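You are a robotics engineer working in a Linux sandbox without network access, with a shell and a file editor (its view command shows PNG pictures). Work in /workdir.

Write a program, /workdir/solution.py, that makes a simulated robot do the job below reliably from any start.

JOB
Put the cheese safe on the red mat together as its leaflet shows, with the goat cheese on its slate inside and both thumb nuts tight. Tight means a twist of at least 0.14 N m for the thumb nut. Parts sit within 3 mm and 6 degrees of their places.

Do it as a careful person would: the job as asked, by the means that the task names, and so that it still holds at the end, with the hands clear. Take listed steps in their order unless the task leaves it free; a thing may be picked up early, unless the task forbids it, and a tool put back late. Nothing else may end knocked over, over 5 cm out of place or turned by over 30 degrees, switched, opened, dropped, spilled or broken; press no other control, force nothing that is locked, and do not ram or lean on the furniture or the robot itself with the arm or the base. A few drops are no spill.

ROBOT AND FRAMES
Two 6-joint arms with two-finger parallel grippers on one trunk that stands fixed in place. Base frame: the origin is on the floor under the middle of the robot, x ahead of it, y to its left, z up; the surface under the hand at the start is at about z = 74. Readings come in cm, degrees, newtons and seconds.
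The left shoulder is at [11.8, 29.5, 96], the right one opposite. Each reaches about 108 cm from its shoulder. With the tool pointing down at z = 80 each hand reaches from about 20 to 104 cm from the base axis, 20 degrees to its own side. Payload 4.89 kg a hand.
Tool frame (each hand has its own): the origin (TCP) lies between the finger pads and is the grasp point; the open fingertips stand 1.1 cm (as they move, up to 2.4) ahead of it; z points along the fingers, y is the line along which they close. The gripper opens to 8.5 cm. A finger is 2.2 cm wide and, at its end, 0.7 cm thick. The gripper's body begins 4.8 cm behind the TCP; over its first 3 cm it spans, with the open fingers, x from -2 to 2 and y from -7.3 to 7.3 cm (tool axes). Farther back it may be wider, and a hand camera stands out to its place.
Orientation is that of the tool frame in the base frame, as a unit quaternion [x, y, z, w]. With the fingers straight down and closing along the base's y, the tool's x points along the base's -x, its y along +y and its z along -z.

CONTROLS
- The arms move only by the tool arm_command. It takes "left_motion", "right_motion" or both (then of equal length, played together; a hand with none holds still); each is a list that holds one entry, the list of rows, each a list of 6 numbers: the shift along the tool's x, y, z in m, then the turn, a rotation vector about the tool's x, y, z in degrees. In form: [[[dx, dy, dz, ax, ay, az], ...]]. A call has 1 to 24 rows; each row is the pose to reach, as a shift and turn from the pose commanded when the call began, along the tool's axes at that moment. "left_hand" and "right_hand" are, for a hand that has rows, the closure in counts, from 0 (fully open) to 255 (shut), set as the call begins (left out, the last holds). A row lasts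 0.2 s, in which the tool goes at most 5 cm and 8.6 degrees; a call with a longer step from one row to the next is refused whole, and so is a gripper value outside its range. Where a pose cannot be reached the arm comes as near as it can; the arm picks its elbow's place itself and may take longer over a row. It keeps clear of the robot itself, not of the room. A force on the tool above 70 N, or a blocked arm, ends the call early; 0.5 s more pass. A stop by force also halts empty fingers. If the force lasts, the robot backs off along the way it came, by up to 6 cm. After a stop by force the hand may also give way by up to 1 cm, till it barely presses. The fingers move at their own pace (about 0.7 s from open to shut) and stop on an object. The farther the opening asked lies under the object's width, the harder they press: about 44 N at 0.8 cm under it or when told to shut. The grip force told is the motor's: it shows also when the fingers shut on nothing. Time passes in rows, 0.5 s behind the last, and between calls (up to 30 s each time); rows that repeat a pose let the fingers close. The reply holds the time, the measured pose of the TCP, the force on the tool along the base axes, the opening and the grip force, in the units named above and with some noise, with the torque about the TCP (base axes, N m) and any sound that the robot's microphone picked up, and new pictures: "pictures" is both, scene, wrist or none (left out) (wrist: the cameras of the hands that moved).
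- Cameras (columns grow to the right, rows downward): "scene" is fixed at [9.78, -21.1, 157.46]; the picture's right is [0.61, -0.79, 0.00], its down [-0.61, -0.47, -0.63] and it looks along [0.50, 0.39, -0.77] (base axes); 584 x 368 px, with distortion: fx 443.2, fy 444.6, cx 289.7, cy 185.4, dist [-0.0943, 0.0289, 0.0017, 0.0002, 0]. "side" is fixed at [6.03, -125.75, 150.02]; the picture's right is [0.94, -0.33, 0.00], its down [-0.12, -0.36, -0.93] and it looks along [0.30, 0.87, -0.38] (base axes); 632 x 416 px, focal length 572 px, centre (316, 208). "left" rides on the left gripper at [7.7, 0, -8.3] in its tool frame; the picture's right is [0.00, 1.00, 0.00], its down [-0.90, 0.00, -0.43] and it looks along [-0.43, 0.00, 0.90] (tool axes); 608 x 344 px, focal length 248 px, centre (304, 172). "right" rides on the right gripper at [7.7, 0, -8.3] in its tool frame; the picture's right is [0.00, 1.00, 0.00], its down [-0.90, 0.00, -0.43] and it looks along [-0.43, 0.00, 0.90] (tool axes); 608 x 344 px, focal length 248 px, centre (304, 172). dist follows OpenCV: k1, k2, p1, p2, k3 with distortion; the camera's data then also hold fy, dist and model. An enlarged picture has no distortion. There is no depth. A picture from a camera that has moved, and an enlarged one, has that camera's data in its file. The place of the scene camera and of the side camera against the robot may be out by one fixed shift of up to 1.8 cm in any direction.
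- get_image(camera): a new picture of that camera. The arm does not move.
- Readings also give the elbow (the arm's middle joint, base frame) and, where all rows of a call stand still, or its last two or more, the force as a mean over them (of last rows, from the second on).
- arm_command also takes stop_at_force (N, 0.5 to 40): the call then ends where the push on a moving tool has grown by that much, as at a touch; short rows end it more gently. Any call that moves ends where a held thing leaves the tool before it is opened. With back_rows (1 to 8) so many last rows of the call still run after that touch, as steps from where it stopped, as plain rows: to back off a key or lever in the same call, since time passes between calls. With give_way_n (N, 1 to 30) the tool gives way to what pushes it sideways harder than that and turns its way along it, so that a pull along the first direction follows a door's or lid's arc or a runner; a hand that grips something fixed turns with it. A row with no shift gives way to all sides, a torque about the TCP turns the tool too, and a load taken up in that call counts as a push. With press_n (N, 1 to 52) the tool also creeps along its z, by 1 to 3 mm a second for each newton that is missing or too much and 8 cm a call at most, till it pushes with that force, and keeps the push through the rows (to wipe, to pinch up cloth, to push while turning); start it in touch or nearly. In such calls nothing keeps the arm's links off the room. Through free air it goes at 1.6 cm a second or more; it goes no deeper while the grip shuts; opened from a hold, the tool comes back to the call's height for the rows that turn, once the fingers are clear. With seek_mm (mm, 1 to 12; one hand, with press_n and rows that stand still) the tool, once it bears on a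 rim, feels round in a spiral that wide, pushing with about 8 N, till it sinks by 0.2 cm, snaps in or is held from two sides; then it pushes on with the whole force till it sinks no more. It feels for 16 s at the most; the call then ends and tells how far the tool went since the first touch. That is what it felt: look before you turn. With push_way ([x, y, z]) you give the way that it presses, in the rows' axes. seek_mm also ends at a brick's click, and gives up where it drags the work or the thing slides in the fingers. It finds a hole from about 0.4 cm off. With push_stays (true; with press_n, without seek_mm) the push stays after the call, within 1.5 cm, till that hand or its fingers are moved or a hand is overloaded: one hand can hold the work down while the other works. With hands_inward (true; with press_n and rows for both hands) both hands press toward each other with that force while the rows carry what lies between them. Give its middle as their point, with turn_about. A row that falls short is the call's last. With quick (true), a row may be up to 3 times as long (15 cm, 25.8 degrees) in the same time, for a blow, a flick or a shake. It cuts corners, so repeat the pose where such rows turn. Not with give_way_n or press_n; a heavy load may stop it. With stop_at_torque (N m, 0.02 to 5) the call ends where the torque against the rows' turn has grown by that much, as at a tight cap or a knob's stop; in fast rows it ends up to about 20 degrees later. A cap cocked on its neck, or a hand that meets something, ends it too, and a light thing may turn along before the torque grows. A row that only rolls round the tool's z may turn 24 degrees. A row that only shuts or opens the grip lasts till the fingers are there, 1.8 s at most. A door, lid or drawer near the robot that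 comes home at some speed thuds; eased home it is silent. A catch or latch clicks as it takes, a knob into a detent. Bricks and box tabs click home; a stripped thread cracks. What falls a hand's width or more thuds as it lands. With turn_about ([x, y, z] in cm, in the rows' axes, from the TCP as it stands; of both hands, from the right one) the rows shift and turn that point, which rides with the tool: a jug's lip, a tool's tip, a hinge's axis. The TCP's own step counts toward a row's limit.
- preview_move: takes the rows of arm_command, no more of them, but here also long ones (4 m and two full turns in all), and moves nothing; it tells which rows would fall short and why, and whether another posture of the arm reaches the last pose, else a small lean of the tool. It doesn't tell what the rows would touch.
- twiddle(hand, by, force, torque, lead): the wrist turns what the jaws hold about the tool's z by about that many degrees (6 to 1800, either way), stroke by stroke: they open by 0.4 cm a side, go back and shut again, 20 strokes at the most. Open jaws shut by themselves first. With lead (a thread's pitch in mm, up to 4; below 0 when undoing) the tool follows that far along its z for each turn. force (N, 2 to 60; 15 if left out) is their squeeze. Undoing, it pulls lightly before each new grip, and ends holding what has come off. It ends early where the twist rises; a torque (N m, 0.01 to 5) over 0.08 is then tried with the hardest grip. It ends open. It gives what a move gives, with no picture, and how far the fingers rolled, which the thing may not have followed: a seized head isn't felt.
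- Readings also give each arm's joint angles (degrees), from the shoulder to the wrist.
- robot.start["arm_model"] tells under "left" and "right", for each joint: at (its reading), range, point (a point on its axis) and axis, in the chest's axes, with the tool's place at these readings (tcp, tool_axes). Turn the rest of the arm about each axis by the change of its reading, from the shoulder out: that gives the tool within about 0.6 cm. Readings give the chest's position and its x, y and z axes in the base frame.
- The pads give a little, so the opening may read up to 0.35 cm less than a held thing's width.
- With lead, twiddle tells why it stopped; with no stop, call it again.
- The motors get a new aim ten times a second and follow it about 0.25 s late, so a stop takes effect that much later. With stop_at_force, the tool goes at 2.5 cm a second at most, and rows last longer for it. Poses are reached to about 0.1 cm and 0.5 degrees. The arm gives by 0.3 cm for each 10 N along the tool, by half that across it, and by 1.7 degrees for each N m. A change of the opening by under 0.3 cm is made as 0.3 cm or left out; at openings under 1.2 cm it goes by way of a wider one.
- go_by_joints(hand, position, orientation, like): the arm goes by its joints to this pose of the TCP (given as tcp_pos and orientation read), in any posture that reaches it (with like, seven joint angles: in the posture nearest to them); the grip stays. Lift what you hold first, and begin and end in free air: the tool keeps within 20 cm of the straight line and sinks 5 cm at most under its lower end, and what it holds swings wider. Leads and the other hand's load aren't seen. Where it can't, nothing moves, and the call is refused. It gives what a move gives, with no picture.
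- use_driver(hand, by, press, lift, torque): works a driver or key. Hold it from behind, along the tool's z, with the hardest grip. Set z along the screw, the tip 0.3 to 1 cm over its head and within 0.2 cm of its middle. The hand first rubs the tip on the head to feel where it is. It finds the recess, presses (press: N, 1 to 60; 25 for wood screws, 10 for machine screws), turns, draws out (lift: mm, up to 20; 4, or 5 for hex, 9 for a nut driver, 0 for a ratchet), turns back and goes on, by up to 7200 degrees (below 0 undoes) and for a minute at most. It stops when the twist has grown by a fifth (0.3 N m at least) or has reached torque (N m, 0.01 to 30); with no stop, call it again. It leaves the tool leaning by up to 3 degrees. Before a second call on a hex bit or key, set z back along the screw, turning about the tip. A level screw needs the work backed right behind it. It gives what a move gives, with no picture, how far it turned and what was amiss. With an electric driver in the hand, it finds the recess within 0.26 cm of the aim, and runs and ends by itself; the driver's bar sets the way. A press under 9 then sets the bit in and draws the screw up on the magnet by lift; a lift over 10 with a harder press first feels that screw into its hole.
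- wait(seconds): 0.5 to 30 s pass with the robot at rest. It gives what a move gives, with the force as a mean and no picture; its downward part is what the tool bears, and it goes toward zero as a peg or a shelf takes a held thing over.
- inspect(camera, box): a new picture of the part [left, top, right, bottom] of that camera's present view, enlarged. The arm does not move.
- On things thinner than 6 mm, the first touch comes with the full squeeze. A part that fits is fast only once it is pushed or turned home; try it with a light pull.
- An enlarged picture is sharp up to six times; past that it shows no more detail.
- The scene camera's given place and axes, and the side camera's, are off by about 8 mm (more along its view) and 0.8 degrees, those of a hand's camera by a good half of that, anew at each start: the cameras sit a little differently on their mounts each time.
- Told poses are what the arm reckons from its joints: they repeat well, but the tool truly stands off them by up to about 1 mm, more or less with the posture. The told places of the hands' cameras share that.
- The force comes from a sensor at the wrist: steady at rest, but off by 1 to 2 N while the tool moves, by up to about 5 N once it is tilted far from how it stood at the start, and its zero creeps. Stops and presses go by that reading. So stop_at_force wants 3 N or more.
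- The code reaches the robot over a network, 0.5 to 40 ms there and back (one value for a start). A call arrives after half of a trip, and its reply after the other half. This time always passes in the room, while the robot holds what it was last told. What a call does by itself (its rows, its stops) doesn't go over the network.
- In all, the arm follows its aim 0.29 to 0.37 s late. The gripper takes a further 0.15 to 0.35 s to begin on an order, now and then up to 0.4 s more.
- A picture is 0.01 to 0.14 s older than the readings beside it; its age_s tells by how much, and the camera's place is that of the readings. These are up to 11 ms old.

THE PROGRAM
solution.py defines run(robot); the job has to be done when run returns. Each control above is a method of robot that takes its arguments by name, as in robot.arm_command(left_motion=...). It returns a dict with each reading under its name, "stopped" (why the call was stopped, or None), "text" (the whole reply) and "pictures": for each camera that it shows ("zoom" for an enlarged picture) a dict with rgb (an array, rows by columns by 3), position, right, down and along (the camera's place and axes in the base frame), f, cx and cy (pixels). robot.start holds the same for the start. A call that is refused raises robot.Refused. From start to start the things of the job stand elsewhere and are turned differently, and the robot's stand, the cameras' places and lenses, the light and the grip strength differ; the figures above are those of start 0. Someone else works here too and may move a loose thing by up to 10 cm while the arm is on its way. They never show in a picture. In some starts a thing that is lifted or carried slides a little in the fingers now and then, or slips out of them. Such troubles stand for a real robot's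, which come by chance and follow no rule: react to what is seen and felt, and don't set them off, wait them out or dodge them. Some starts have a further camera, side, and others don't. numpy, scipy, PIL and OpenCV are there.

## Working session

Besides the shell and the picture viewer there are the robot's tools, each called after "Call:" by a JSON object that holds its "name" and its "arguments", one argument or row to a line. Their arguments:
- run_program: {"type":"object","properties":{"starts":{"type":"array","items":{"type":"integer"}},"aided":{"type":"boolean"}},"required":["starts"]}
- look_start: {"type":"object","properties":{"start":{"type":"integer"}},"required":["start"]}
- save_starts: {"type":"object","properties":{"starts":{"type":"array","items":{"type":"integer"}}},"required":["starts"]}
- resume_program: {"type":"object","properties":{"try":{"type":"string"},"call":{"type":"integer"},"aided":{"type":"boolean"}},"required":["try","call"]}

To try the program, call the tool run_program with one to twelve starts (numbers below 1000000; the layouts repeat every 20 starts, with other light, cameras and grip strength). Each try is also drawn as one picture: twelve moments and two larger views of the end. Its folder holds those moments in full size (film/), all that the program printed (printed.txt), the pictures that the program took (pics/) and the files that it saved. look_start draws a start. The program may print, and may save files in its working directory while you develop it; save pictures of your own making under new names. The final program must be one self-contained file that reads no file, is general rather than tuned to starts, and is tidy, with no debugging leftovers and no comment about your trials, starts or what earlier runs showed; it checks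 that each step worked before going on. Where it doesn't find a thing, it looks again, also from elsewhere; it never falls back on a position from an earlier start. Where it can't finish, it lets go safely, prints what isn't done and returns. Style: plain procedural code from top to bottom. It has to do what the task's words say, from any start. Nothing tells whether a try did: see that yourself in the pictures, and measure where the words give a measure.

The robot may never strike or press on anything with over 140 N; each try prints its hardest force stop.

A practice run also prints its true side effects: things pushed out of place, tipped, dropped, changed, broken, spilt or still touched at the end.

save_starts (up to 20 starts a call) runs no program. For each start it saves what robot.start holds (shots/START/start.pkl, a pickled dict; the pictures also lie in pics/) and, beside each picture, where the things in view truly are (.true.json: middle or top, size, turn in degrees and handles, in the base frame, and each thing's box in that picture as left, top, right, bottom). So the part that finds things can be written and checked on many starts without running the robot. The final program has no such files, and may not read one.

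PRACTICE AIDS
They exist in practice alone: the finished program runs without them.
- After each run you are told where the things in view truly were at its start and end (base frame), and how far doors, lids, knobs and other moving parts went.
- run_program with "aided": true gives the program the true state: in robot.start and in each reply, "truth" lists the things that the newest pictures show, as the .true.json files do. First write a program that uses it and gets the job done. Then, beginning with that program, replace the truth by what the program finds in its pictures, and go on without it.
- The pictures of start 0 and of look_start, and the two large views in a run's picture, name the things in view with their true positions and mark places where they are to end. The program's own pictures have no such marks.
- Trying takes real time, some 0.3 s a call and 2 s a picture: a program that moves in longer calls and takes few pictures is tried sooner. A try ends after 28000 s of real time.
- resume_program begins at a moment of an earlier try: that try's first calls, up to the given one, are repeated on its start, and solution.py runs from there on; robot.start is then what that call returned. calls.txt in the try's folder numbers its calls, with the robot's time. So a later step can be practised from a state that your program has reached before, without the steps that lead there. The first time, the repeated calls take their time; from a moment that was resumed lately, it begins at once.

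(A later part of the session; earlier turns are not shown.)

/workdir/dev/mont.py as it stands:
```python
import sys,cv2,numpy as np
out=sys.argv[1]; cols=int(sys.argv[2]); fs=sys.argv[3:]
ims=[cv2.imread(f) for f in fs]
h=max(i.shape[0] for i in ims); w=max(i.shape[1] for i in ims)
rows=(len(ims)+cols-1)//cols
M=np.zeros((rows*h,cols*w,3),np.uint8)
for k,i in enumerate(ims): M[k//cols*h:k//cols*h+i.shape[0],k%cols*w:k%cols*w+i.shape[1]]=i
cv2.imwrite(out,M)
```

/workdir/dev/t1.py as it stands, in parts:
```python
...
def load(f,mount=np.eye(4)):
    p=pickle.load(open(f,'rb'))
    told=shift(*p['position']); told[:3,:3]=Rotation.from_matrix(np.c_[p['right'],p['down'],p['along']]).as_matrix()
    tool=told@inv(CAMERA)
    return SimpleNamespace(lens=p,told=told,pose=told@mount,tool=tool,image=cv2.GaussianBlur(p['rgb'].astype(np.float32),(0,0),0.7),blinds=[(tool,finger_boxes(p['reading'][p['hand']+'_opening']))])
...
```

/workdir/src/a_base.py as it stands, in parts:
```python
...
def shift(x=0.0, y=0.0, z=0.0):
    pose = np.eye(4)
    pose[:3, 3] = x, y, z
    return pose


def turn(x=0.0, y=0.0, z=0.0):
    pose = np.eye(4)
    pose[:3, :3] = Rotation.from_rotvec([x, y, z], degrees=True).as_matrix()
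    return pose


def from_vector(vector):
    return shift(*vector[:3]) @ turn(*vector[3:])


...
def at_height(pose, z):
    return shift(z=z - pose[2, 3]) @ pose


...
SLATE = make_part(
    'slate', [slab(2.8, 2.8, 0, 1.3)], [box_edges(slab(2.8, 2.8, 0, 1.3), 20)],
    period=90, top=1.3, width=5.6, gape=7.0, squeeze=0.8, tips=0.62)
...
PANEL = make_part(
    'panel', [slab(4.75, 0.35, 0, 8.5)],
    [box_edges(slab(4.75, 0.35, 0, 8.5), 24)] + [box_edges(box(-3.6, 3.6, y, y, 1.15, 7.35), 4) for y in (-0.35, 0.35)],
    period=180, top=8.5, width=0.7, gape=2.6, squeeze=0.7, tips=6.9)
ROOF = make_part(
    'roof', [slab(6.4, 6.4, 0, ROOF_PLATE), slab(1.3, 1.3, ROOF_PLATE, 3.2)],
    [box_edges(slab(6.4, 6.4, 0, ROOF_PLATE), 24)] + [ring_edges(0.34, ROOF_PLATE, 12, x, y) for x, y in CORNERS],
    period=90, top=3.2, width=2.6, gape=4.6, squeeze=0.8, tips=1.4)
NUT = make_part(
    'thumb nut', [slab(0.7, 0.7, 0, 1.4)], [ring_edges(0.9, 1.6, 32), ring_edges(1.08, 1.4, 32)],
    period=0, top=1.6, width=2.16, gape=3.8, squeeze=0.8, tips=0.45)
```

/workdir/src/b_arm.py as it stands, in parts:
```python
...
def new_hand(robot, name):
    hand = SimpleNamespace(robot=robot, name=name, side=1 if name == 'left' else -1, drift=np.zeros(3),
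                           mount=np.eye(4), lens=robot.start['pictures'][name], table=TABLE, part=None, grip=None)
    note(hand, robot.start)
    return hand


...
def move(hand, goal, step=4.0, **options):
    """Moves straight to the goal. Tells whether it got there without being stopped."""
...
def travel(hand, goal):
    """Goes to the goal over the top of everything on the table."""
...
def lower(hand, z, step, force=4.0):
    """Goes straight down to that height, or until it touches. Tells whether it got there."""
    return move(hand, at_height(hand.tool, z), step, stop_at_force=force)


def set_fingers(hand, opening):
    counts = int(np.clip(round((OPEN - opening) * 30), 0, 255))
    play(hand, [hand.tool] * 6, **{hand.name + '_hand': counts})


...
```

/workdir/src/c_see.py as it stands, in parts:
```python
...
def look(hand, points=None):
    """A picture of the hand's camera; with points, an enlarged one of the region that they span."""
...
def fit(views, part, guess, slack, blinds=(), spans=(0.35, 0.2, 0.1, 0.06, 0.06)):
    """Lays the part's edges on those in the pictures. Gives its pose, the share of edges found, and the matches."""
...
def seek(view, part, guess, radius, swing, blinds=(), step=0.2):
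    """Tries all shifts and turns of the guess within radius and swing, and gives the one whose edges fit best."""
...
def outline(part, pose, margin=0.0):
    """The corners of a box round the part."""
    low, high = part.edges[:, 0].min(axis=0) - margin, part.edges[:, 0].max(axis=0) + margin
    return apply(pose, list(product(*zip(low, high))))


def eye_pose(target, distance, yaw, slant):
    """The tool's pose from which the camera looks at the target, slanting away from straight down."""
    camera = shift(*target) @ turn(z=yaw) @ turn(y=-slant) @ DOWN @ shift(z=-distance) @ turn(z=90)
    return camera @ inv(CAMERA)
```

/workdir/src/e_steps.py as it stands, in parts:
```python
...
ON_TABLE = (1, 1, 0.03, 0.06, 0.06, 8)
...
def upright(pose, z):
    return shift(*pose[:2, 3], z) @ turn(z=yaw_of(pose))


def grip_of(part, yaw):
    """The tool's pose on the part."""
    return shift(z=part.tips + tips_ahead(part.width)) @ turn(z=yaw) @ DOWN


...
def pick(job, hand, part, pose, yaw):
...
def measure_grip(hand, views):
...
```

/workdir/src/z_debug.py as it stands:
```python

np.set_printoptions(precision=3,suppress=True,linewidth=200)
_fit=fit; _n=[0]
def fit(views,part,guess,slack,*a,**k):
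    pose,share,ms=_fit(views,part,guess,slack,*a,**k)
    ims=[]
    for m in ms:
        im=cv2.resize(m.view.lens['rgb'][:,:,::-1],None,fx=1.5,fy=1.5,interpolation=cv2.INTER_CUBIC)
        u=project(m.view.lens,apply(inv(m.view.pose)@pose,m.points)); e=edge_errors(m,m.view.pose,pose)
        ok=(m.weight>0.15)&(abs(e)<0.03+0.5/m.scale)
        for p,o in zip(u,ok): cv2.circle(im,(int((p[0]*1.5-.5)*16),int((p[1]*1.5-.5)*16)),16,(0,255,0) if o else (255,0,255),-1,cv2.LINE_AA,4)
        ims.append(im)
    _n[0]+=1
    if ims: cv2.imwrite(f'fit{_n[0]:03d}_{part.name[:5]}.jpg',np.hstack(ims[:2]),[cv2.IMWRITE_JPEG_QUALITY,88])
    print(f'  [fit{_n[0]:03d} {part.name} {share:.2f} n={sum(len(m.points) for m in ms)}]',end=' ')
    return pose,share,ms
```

View /workdir/pics/m1.png

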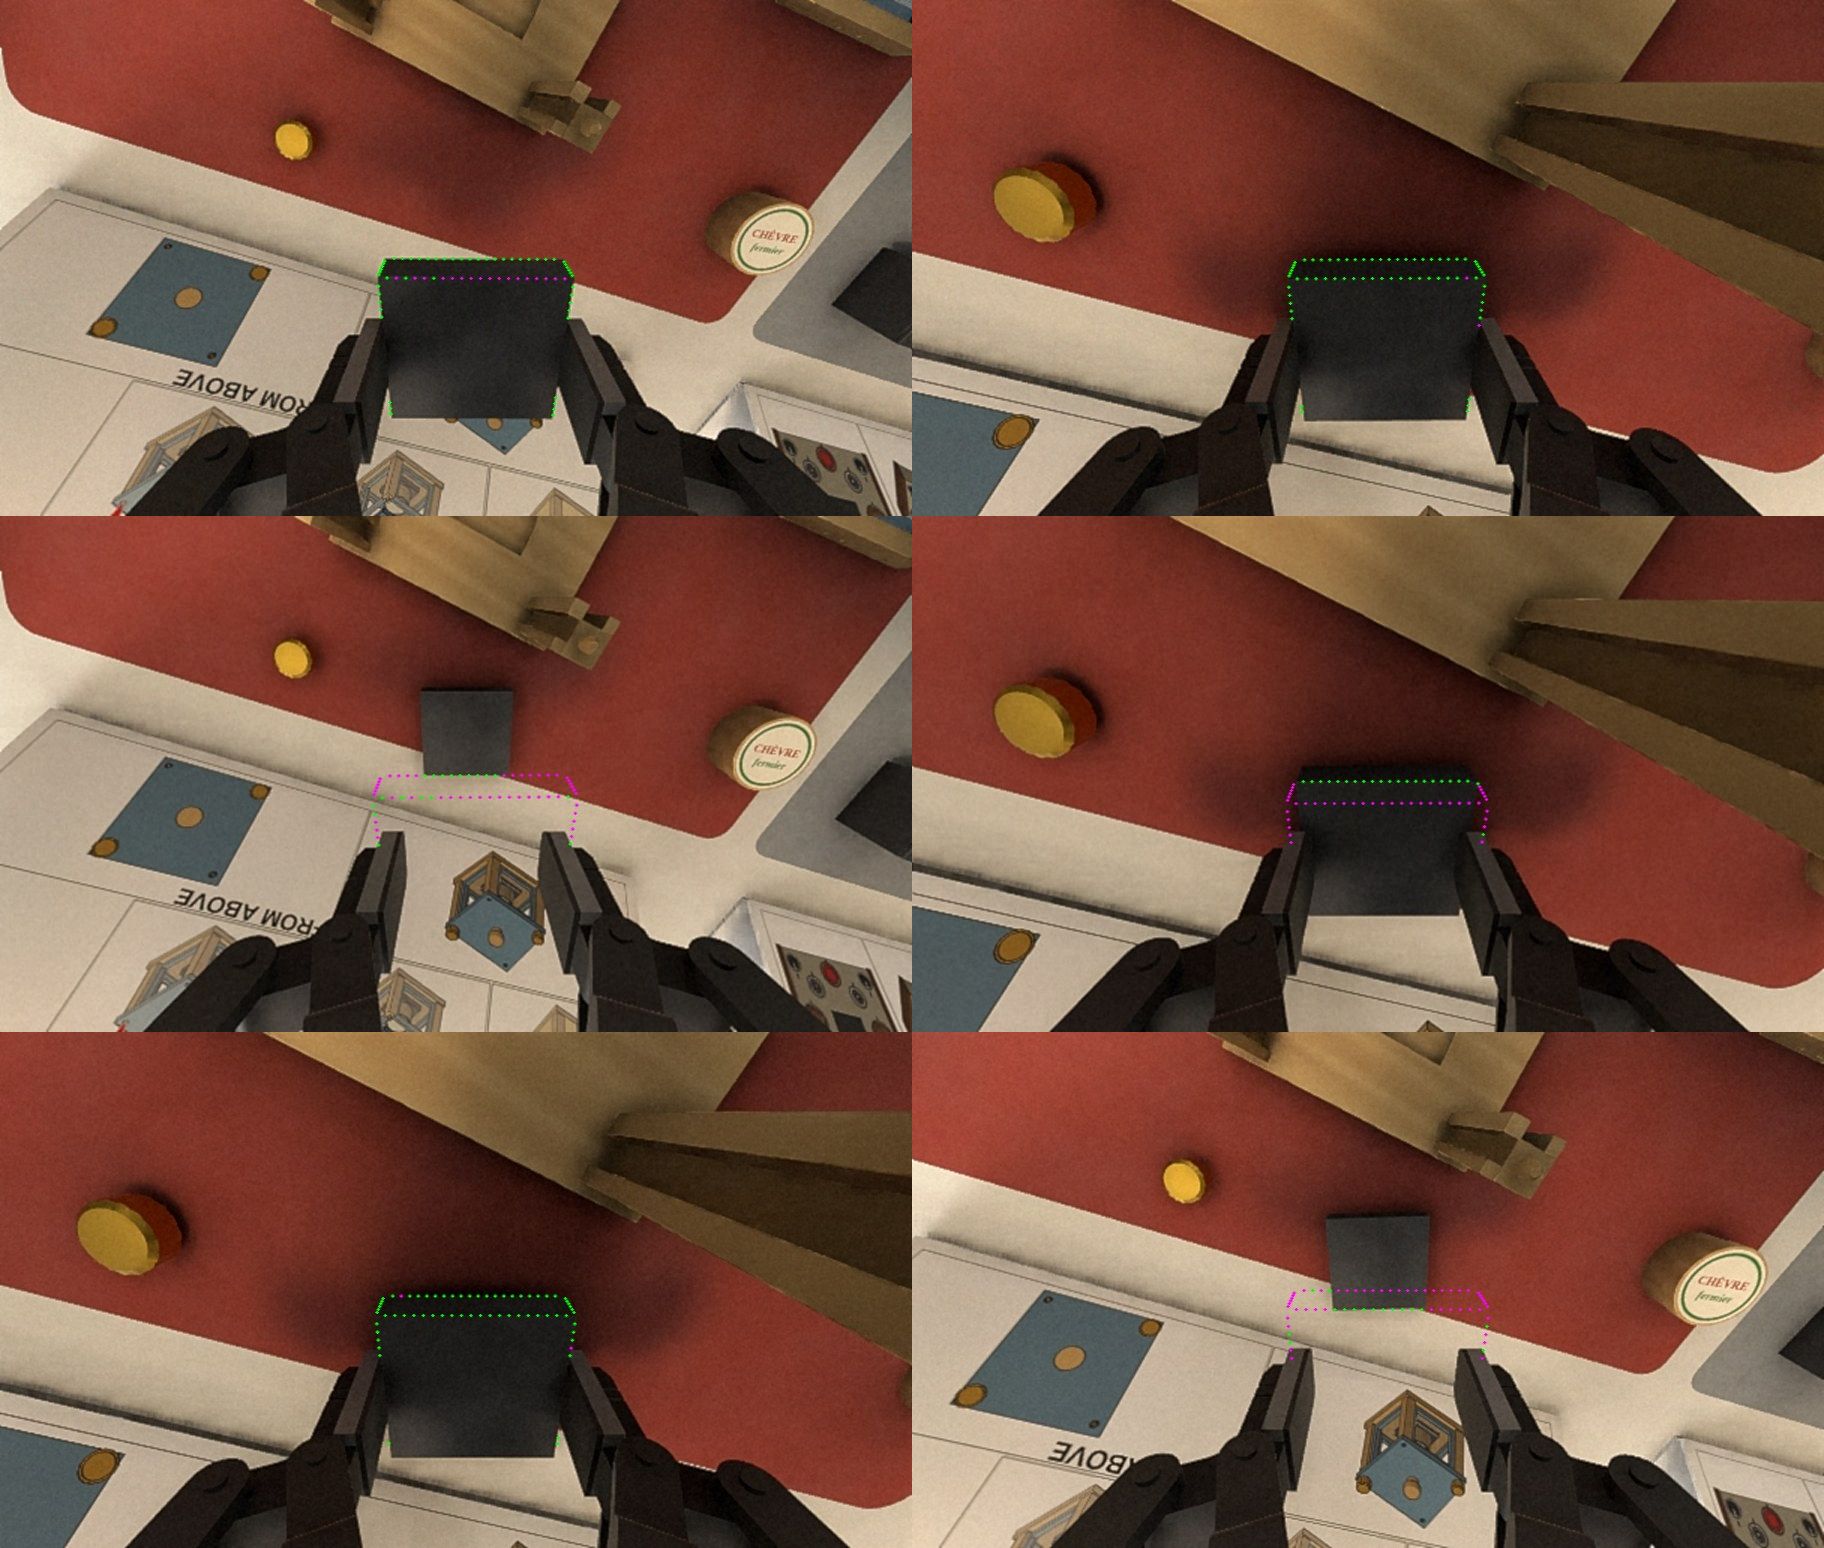

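```bash
cd /workdir; cat > dev/x1.py <<'EOF'

def run(robot):
    robot.start['pictures']={'left':robot.get_image(camera='left')['pictures']['left']}
    hand=new_hand(robot,'left'); hand.mount=from_vector([-0.489,-0.213,0.044,0.167,-0.333,0.025])
    pose=shift(72.54,7.69,74.04)@turn(z=18.9); part=SLATE
    for tips,sq,step in ((0.45,0.8,1),(0.45,3,3),(0.45,0.8,3),(0.45,3,3),(0.45,0.8,1),(0.45,0.8,3),(0.45,0.3,3),(0.45,3,4.5)):
        part.tips=tips
        v=look(hand); pose,_,_=fit([v],part,seek(v,part,pose,1.5,15),ON_TABLE)
        goal=upright(pose,74.04)@grip_of(part,0)
        move(hand,shift(z=1.5)@goal); lower(hand,goal[2,3],0.4)
        set_fingers(hand,part.width-sq); print('tips',tips,sq,step,hand.opening,hand.reply['left_gripper_force'])
        hand.part,hand.grip=part,inv(grip_of(part,0))
        ok=move(hand,shift(z=13)@hand.tool,step); print(ok,hand.reply['stopped'],hand.opening,hand.reply['left_gripper_force'],hand.reply['left_contact_force'],hand.reply.get('sound'))
        if ok:
            measure_grip(hand,[look(hand)])
            print(move(hand,shift(z=1.5)@goal,step),hand.reply['stopped'],hand.opening)
            lower(hand,goal[2,3],0.3)
        set_fingers(hand,7); move(hand,shift(z=2)@goal)
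EOF
cat src/a_base.py src/b_arm.py src/c_see.py src/e_steps.py src/z_debug.py dev/x1.py > solution.py
```

```text
(no output)
```

Call:
{"name": "resume_program", "arguments": {
  "try": "010_start0",
  "call": 63,
  "aided": true
}}

```text
start 0: the program ran to its end; ended at 244 s after 81 calls; force stops 0; side effects: none; picture: runs/012_start0/film.png
truly, at the start (base frame, cm): cheese safe frame middle [59.1, 4.6, 79.7], turned -97.0 degrees; cheese slate middle [72.5, 7.5, 74.6], turned 19.0 degrees; goat cheese box middle [67.3, 25.4, 75.4], turned 100.0 degrees; gauze panel middle [42.4, 21.6, 78.7], turned -90.0 degrees; gauze panel middle [46.6, 21.6, 78.7], turned -90.0 degrees; gauze panel middle [50.8, 21.6, 78.7], turned -90.0 degrees; gauze panel middle [55.0, 21.6, 78.7], turned -90.0 degrees; cheese safe roof middle [39.5, -4.3, 75.6], turned -142.0 degrees; thumb nut middle [42.5, 10.0, 74.8], turned 132.0 degrees; thumb nut middle [71.2, -3.4, 74.8], turned 21.0 degrees; small valve middle [51.0, 40.0, 77.7], turned -125.0 degrees; small valve middle [57.0, 40.0, 77.7], turned -40.0 degrees; valve amplifier middle [57.5, 55.0, 78.3], turned -90.0 degrees; short valve holder middle [54.0, 40.0, 74.8], turned -90.0 degrees; control knob middle [51.0, 33.7, 74.9], turned -30.0 degrees; transformer cover middle [68.0, 38.5, 76.3], turned -90.0 degrees
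truly, at the end (base frame, cm): cheese safe frame middle [59.1, 4.6, 79.7], turned -97.0 degrees; cheese slate middle [72.5, 7.6, 74.7], turned 19.0 degrees; goat cheese box middle [67.3, 25.4, 75.4], turned 100.0 degrees; gauze panel middle [42.4, 21.6, 78.7], turned -90.0 degrees; gauze panel middle [46.6, 21.6, 78.7], turned -90.0 degrees; gauze panel middle [50.8, 21.6, 78.7], turned -90.0 degrees; gauze panel middle [55.0, 21.6, 78.7], turned -90.0 degrees; cheese safe roof middle [39.5, -4.3, 75.6], turned -142.0 degrees; thumb nut middle [42.5, 10.0, 74.8], turned 132.0 degrees; thumb nut middle [71.2, -3.4, 74.8], turned 21.0 degrees; leaflet middle [89.1, 3.0, 87.3], turned -91.0 degrees; panel holder middle [48.7, 21.6, 74.8], turned -90.0 degrees; control knob middle [57.5, 33.7, 74.9], turned -130.0 degrees; transformer cover middle [68.0, 38.5, 76.3], turned -90.0 degrees; control knob middle [51.0, 33.7, 74.9], turned -30.0 degrees; grinding ring middle [52.0, -55.0, 74.9], turned -90.0 degrees
  [fit001 slate 0.94 n=112] tips 0.45 0.8 1 5.59 38.7
True None 5.59 38.9 [0.5, 0.3, -1.3] None
  [fit002 slate 0.71 n=68] slate in hand [ 0.063  0.004  0.033  0.005  0.572 -0.113] 0.71
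True None 5.59
  [fit003 slate 0.95 n=112] tips 0.45 3 3 5.59 43.7
True None 5.59 43.5 [0.2, 0.3, -1.1] None
  [fit004 slate 0.76 n=68] slate in hand [ 0.071  0.003  0.005 -0.03   0.005 -0.012] 0.76
True None 5.59
  [fit005 slate 0.96 n=112] tips 0.45 0.8 3 5.59 38.5
True None 5.59 38.9 [0.0, -0.1, -1.7] None
  [fit006 slate 0.79 n=68] slate in hand [ 0.072  0.004 -0.008  0.005 -0.956 -0.05 ] 0.79
True None 5.59
  [fit007 slate 0.97 n=112] tips 0.45 3 3 5.59 43.5
True None 5.59 44.1 [-0.1, 0.0, -1.3] None
  [fit008 slate 0.76 n=68] slate in hand [ 0.063  0.003 -0.045  0.002 -0.102 -0.043] 0.76
True None 5.59
  [fit009 slate 0.91 n=112] tips 0.45 0.8 1 5.59 38.8
True None 5.59 38.5 [0.5, 0.0, -1.4] None
  [fit010 slate 0.75 n=68] slate in hand [ 0.038  0.     0.007 -0.032 -0.18   0.008] 0.75
True None 5.59
  [fit011 slate 0.96 n=112] tips 0.45 0.8 3 5.59 39.4
True None 5.59 39.6 [0.8, -0.3, -1.5] None
  [fit012 slate 0.78 n=68] slate in hand [ 0.072  0.002 -0.011 -0.058 -0.16   0.07 ] 0.78
True None 5.59
  [fit013 slate 0.96 n=112] tips 0.45 0.3 3 5.59 16.7
True None 5.59 17.1 [0.4, 0.2, -1.4] None
  [fit014 slate 0.76 n=68] slate in hand [ 0.025  0.002 -0.005 -0.037  0.127  0.04 ] 0.76
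True None 5.59
  [fit015 slate 0.96 n=112] tips 0.45 3 4.5 5.59 43.8
True None 5.59 43.9 [0.6, 0.1, -1.6] None
  [fit016 slate 0.78 n=68] slate in hand [-0.004  0.003  0.015 -0.028  0.105  0.006] 0.78
False stopped in row 5 (left hand): the held thing left the tool; the commanded pose is now the measured one 2.65
```

```bash
cd /workdir; cat > dev/x2.py <<'EOF'

import pickle
def run(robot):
    robot.start['pictures']={n:robot.get_image(camera=n)['pictures'][n] for n in('left','right')}
    hand=new_hand(robot,'left'); hand.mount=from_vector([-0.489,-0.213,0.044,0.167,-0.333,0.025])
    r=new_hand(robot,'right'); r.mount=from_vector([-0.243,0.312,0.678,0.207,0.349,-0.012])
    T=np.array([55,5,96.])
    travel(r,eye_pose(T,30,90,88)); print(r.tool)
    for part,pose,yaw,ys in ((SLATE,shift(72.54,7.69,74.04)@turn(z=18.9),0,(0,)),(PANEL,shift(42.4,21.7,74.53)@turn(z=-90),0,(-90,0)),(ROOF,shift(39.6,-4.3,74.04)@turn(z=-141.9),90,(0,)),(NUT,shift(42.5,10.1,74.04),0,(0,))):
        if part is ROOF: move(r,shift(0,-12,3)@r.tool)
        pick(None,hand,part,pose,yaw)
        for y in ys:
            travel(hand,shift(*T)@shift(z=-part.top/2)@grip_of(part,y))
            if part is ROOF: move(r,eye_pose(T,30,90,88))
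            print(hand.opening)
            v=look(r,outline(part,hand.tool@hand.grip,0.8)); v2=look(hand); v3=look(r)
            pickle.dump((v,v2,v3,hand.tool@hand.grip),open(f'side_{part.name[:4]}{y}.pkl','wb')); cv2.imwrite(f'side_{part.name[:4]}{y}.png',v.lens['rgb'][:,:,::-1]);  cv2.imwrite(f'wide_{part.name[:4]}{y}.png',v3.lens['rgb'][:,:,::-1])
        if part is ROOF: move(r,shift(0,-12,3)@r.tool)
        travel(hand,shift(z=2.5)@pose@grip_of(part,yaw)); lower(hand,(pose@grip_of(part,yaw))[2,3],0.3); set_fingers(hand,part.gape)
        if part is ROOF: move(hand,at_height(hand.tool,98.5)); move(hand,shift(0,10,0)@hand.tool); move(r,eye_pose(T,30,90,88))
EOF
cat src/a_base.py src/b_arm.py src/c_see.py src/e_steps.py src/z_debug.py dev/x2.py > solution.py
```

```text
(no output)
```

Call:
{"name": "resume_program", "arguments": {
  "try": "010_start0",
  "call": 63,
  "aided": true
}}

```text
start 0: the program ran to its end; ended at 267 s after 93 calls; force stops 0; side effects: none; picture: runs/013_start0/film.png
truly, at the start (base frame, cm): cheese safe frame middle [59.1, 4.6, 79.7], turned -97.0 degrees; cheese slate middle [72.5, 7.5, 74.6], turned 19.0 degrees; goat cheese box middle [67.3, 25.4, 75.4], turned 100.0 degrees; gauze panel middle [42.4, 21.6, 78.7], turned -90.0 degrees; gauze panel middle [46.6, 21.6, 78.7], turned -90.0 degrees; gauze panel middle [50.8, 21.6, 78.7], turned -90.0 degrees; gauze panel middle [55.0, 21.6, 78.7], turned -90.0 degrees; cheese safe roof middle [39.5, -4.3, 75.6], turned -142.0 degrees; thumb nut middle [42.5, 10.0, 74.8], turned 132.0 degrees; thumb nut middle [71.2, -3.4, 74.8], turned 21.0 degrees; small valve middle [51.0, 40.0, 77.7], turned -125.0 degrees; small valve middle [57.0, 40.0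, 77.7], turned -40.0 degrees; valve amplifier middle [57.5, 55.0, 78.3], turned -90.0 degrees; short valve holder middle [54.0, 40.0, 74.8], turned -90.0 degrees; control knob middle [51.0, 33.7, 74.9], turned -30.0 degrees; transformer cover middle [68.0, 38.5, 76.3], turned -90.0 degrees
truly, at the end (base frame, cm): cheese safe frame middle [59.1, 4.6, 79.7], turned -97.0 degrees; cheese slate middle [72.4, 7.8, 74.7], turned 26.0 degrees; goat cheese box middle [67.3, 25.4, 75.4], turned 100.0 degrees; gauze panel middle [42.3, 21.7, 78.8], turned -90.0 degrees; gauze panel middle [46.6, 21.6, 78.7], turned -90.0 degrees; gauze panel middle [50.8, 21.6, 78.7], turned -90.0 degrees; gauze panel middle [55.0, 21.6, 78.7], turned -90.0 degrees; cheese safe roof middle [39.8, -4.1, 75.6], turned -143.0 degrees; thumb nut middle [42.6, 10.0, 74.8], turned 128.0 degrees; thumb nut middle [71.2, -3.4, 74.8], turned 21.0 degrees; panel holder middle [48.7, 21.6, 74.8], turned -90.0 degrees; control knob middle [51.0, 33.7, 74.9], turned -30.0 degrees; control knob middle [57.5, 33.7, 74.9], turned -130.0 degrees; grinder spring middle [54.0, -28.5, 75.0], turned -90.0 degrees; grinder body middle [64.0, -33.5, 78.3], turned -90.0 degrees; small valve middle [51.0, 40.0, 77.7], turned -125.0 degrees
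[[  0.001  -1.      0.006  55.13 ]
 [ -0.464   0.005   0.886 -14.11 ]
 [ -0.886  -0.003  -0.464 100.01 ]
 [  0.      0.      0.      1.   ]]
  [fit001 slate 0.98 n=112] slate seen [72.55  7.69 74.06 -0.01 -0.08 18.91] 0.98
  [fit002 slate 0.99 n=112] slate seen [72.55  7.67 74.04 -0.02 -0.05 18.86] 0.99
down True
opening 5.59 38.9 [0.4, -0.2, 0.4]
5.59
  [fit003 panel 0.80 n=74] panel seen [ 42.34  21.66  74.53  -0.22  -0.13 -89.86] 0.8
  [fit004 panel 0.92 n=73] panel seen [ 42.38  21.57  74.53   0.34  -0.11 -89.98] 0.92
down True
opening 0.68 43.6 [0.3, -0.1, -0.1]
0.68
0.68
  [fit005 roof 0.98 n=122] roof seen [  39.6    -4.33   74.03    0.14    0.16 -141.85] 0.98
  [fit006 roof 0.96 n=83] roof seen [  39.6    -4.31   74.08    0.1     0.02 -141.8 ] 0.96
down True
opening 2.59 34.1 [0.9, 0.0, 0.0]
2.59
  [fit007 thumb nut 1.00 n=64] thumb nut seen [42.51 10.1  74.05  0.   -0.05 -0.  ] 1.0
  [fit008 thumb nut 1.00 n=64] thumb nut seen [42.52 10.11 74.04  0.   -0.05 -0.  ] 1.0
down True
opening 2.19 35.4 [0.0, 0.2, -0.2]
2.19
```

```bash
cd /workdir/runs/013_start0; python ../../dev/mont.py /workdir/pics/m1.png 3 side_*.png wide_pane0.png wide_slat0.png wide_thum0.png wide_roof0.png
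```

```text
(no output)
```

View /workdir/pics/m1.png

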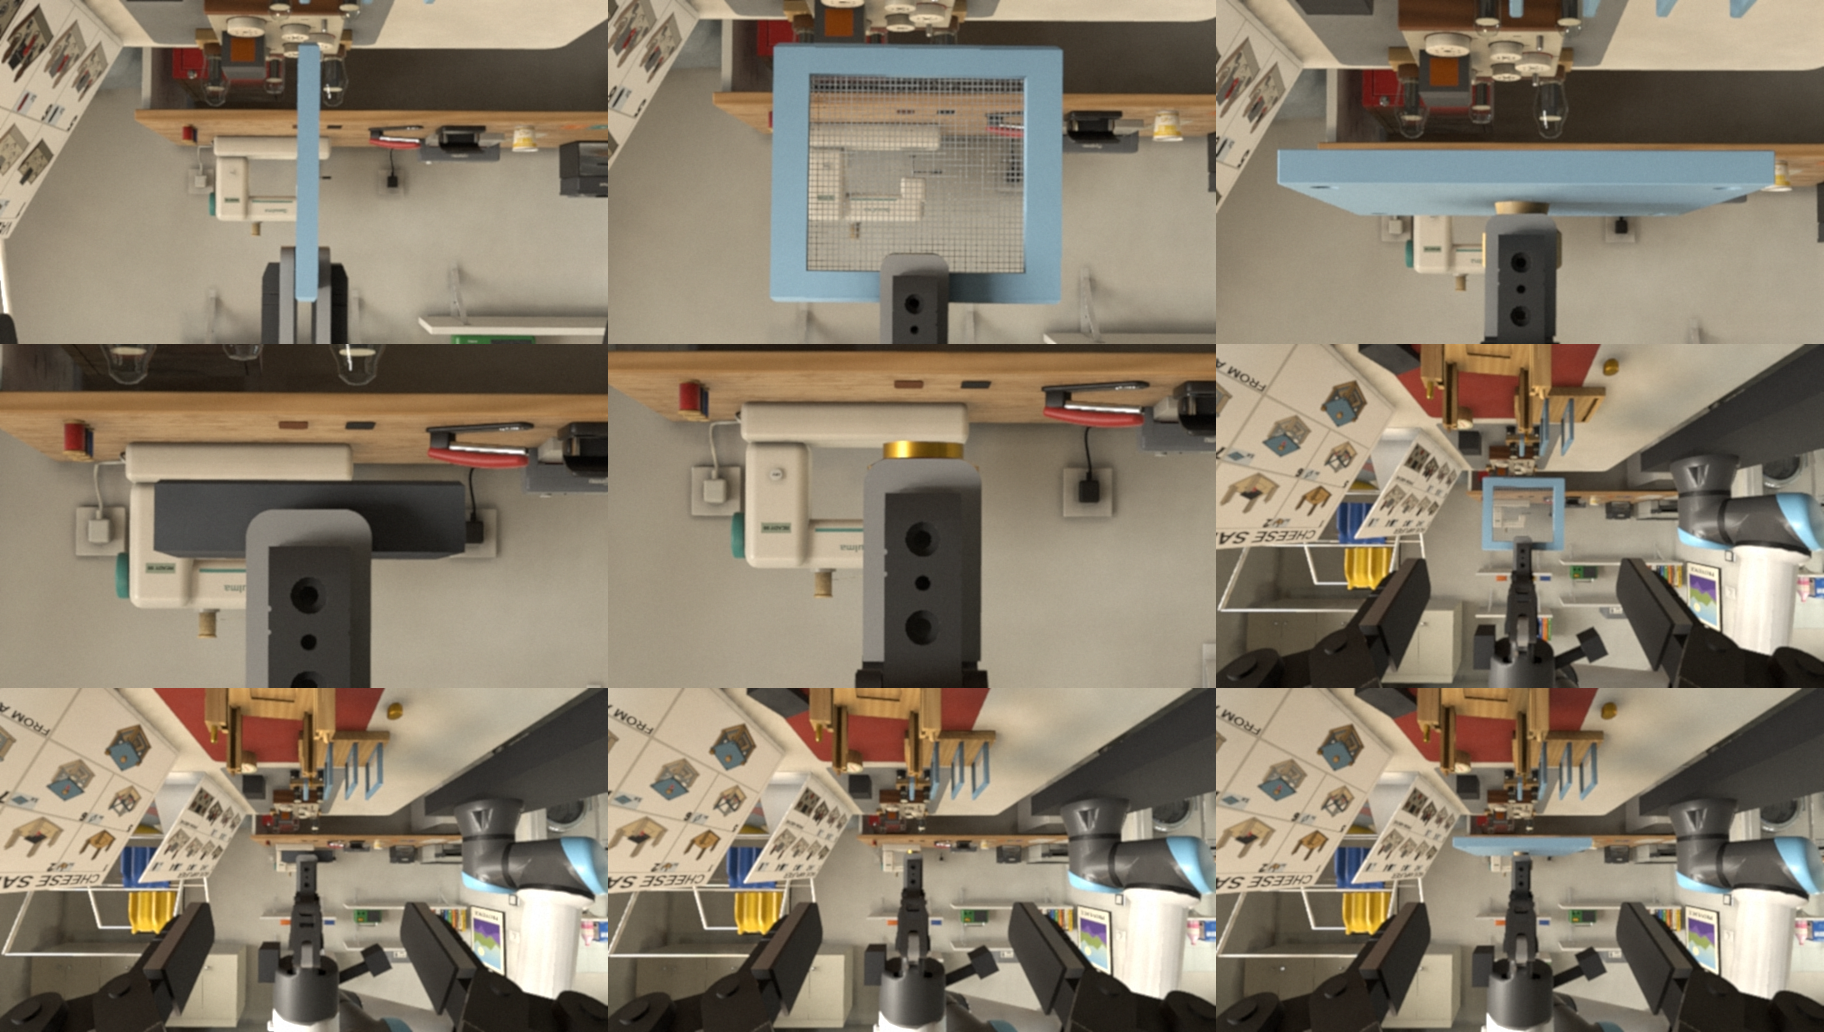

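```bash
cd /workdir/runs/013_start0; python - <<'EOF'
import cv2,numpy as np,pickle
def crop(f,x0,y0,w,h,k):
    im=cv2.imread(f)[y0:y0+h,x0:x0+w]; return cv2.resize(im,(w*k,h*k),interpolation=cv2.INTER_CUBIC)
a=[crop('side_pane-90.png',283,30,50,40,8),crop('side_pane-90.png',283,275,50,40,8),crop('side_pane0.png',155,38,50,40,8),crop('side_pane0.png',155,268,50,40,8)]
b=[crop('side_slat0.png',140,125,100,80,4),crop('side_thum0.png',250,70,100,80,4),crop('side_roof0.png',255,190,100,80,4),crop('wide_slat0.png',230,190,200,154,2)]
b[3]=cv2.copyMakeBorder(b[3],0,12,0,0,0)
cv2.imwrite('/workdir/pics/m1.png',np.vstack([np.hstack(a),np.hstack(b)]))
for n in('pane-90','pane0','slat0','thum0','roof0'):
    v,v2,v3,p=pickle.load(open(f'side_{n}.pkl','rb')); d=(np.linalg.inv(v.pose)@p)[2,3]; print(n,v.lens['f'],d,v.lens['f']/d, v3.lens['f']/d)
EOF
```

```text
pane-90 756.5 29.652321745328706 25.51233615017602 8.380456752569387
pane0 881.3 29.612151508744866 29.761430868666878 8.391825225080812
slat0 1473.9 29.48817567600225 49.98274617576541 8.427106604707038
thum0 1473.9 29.315562456210305 50.27705002084189 8.476726324838326
roof0 888.8 29.406994442283935 30.224102015743778 8.450370556832054
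```

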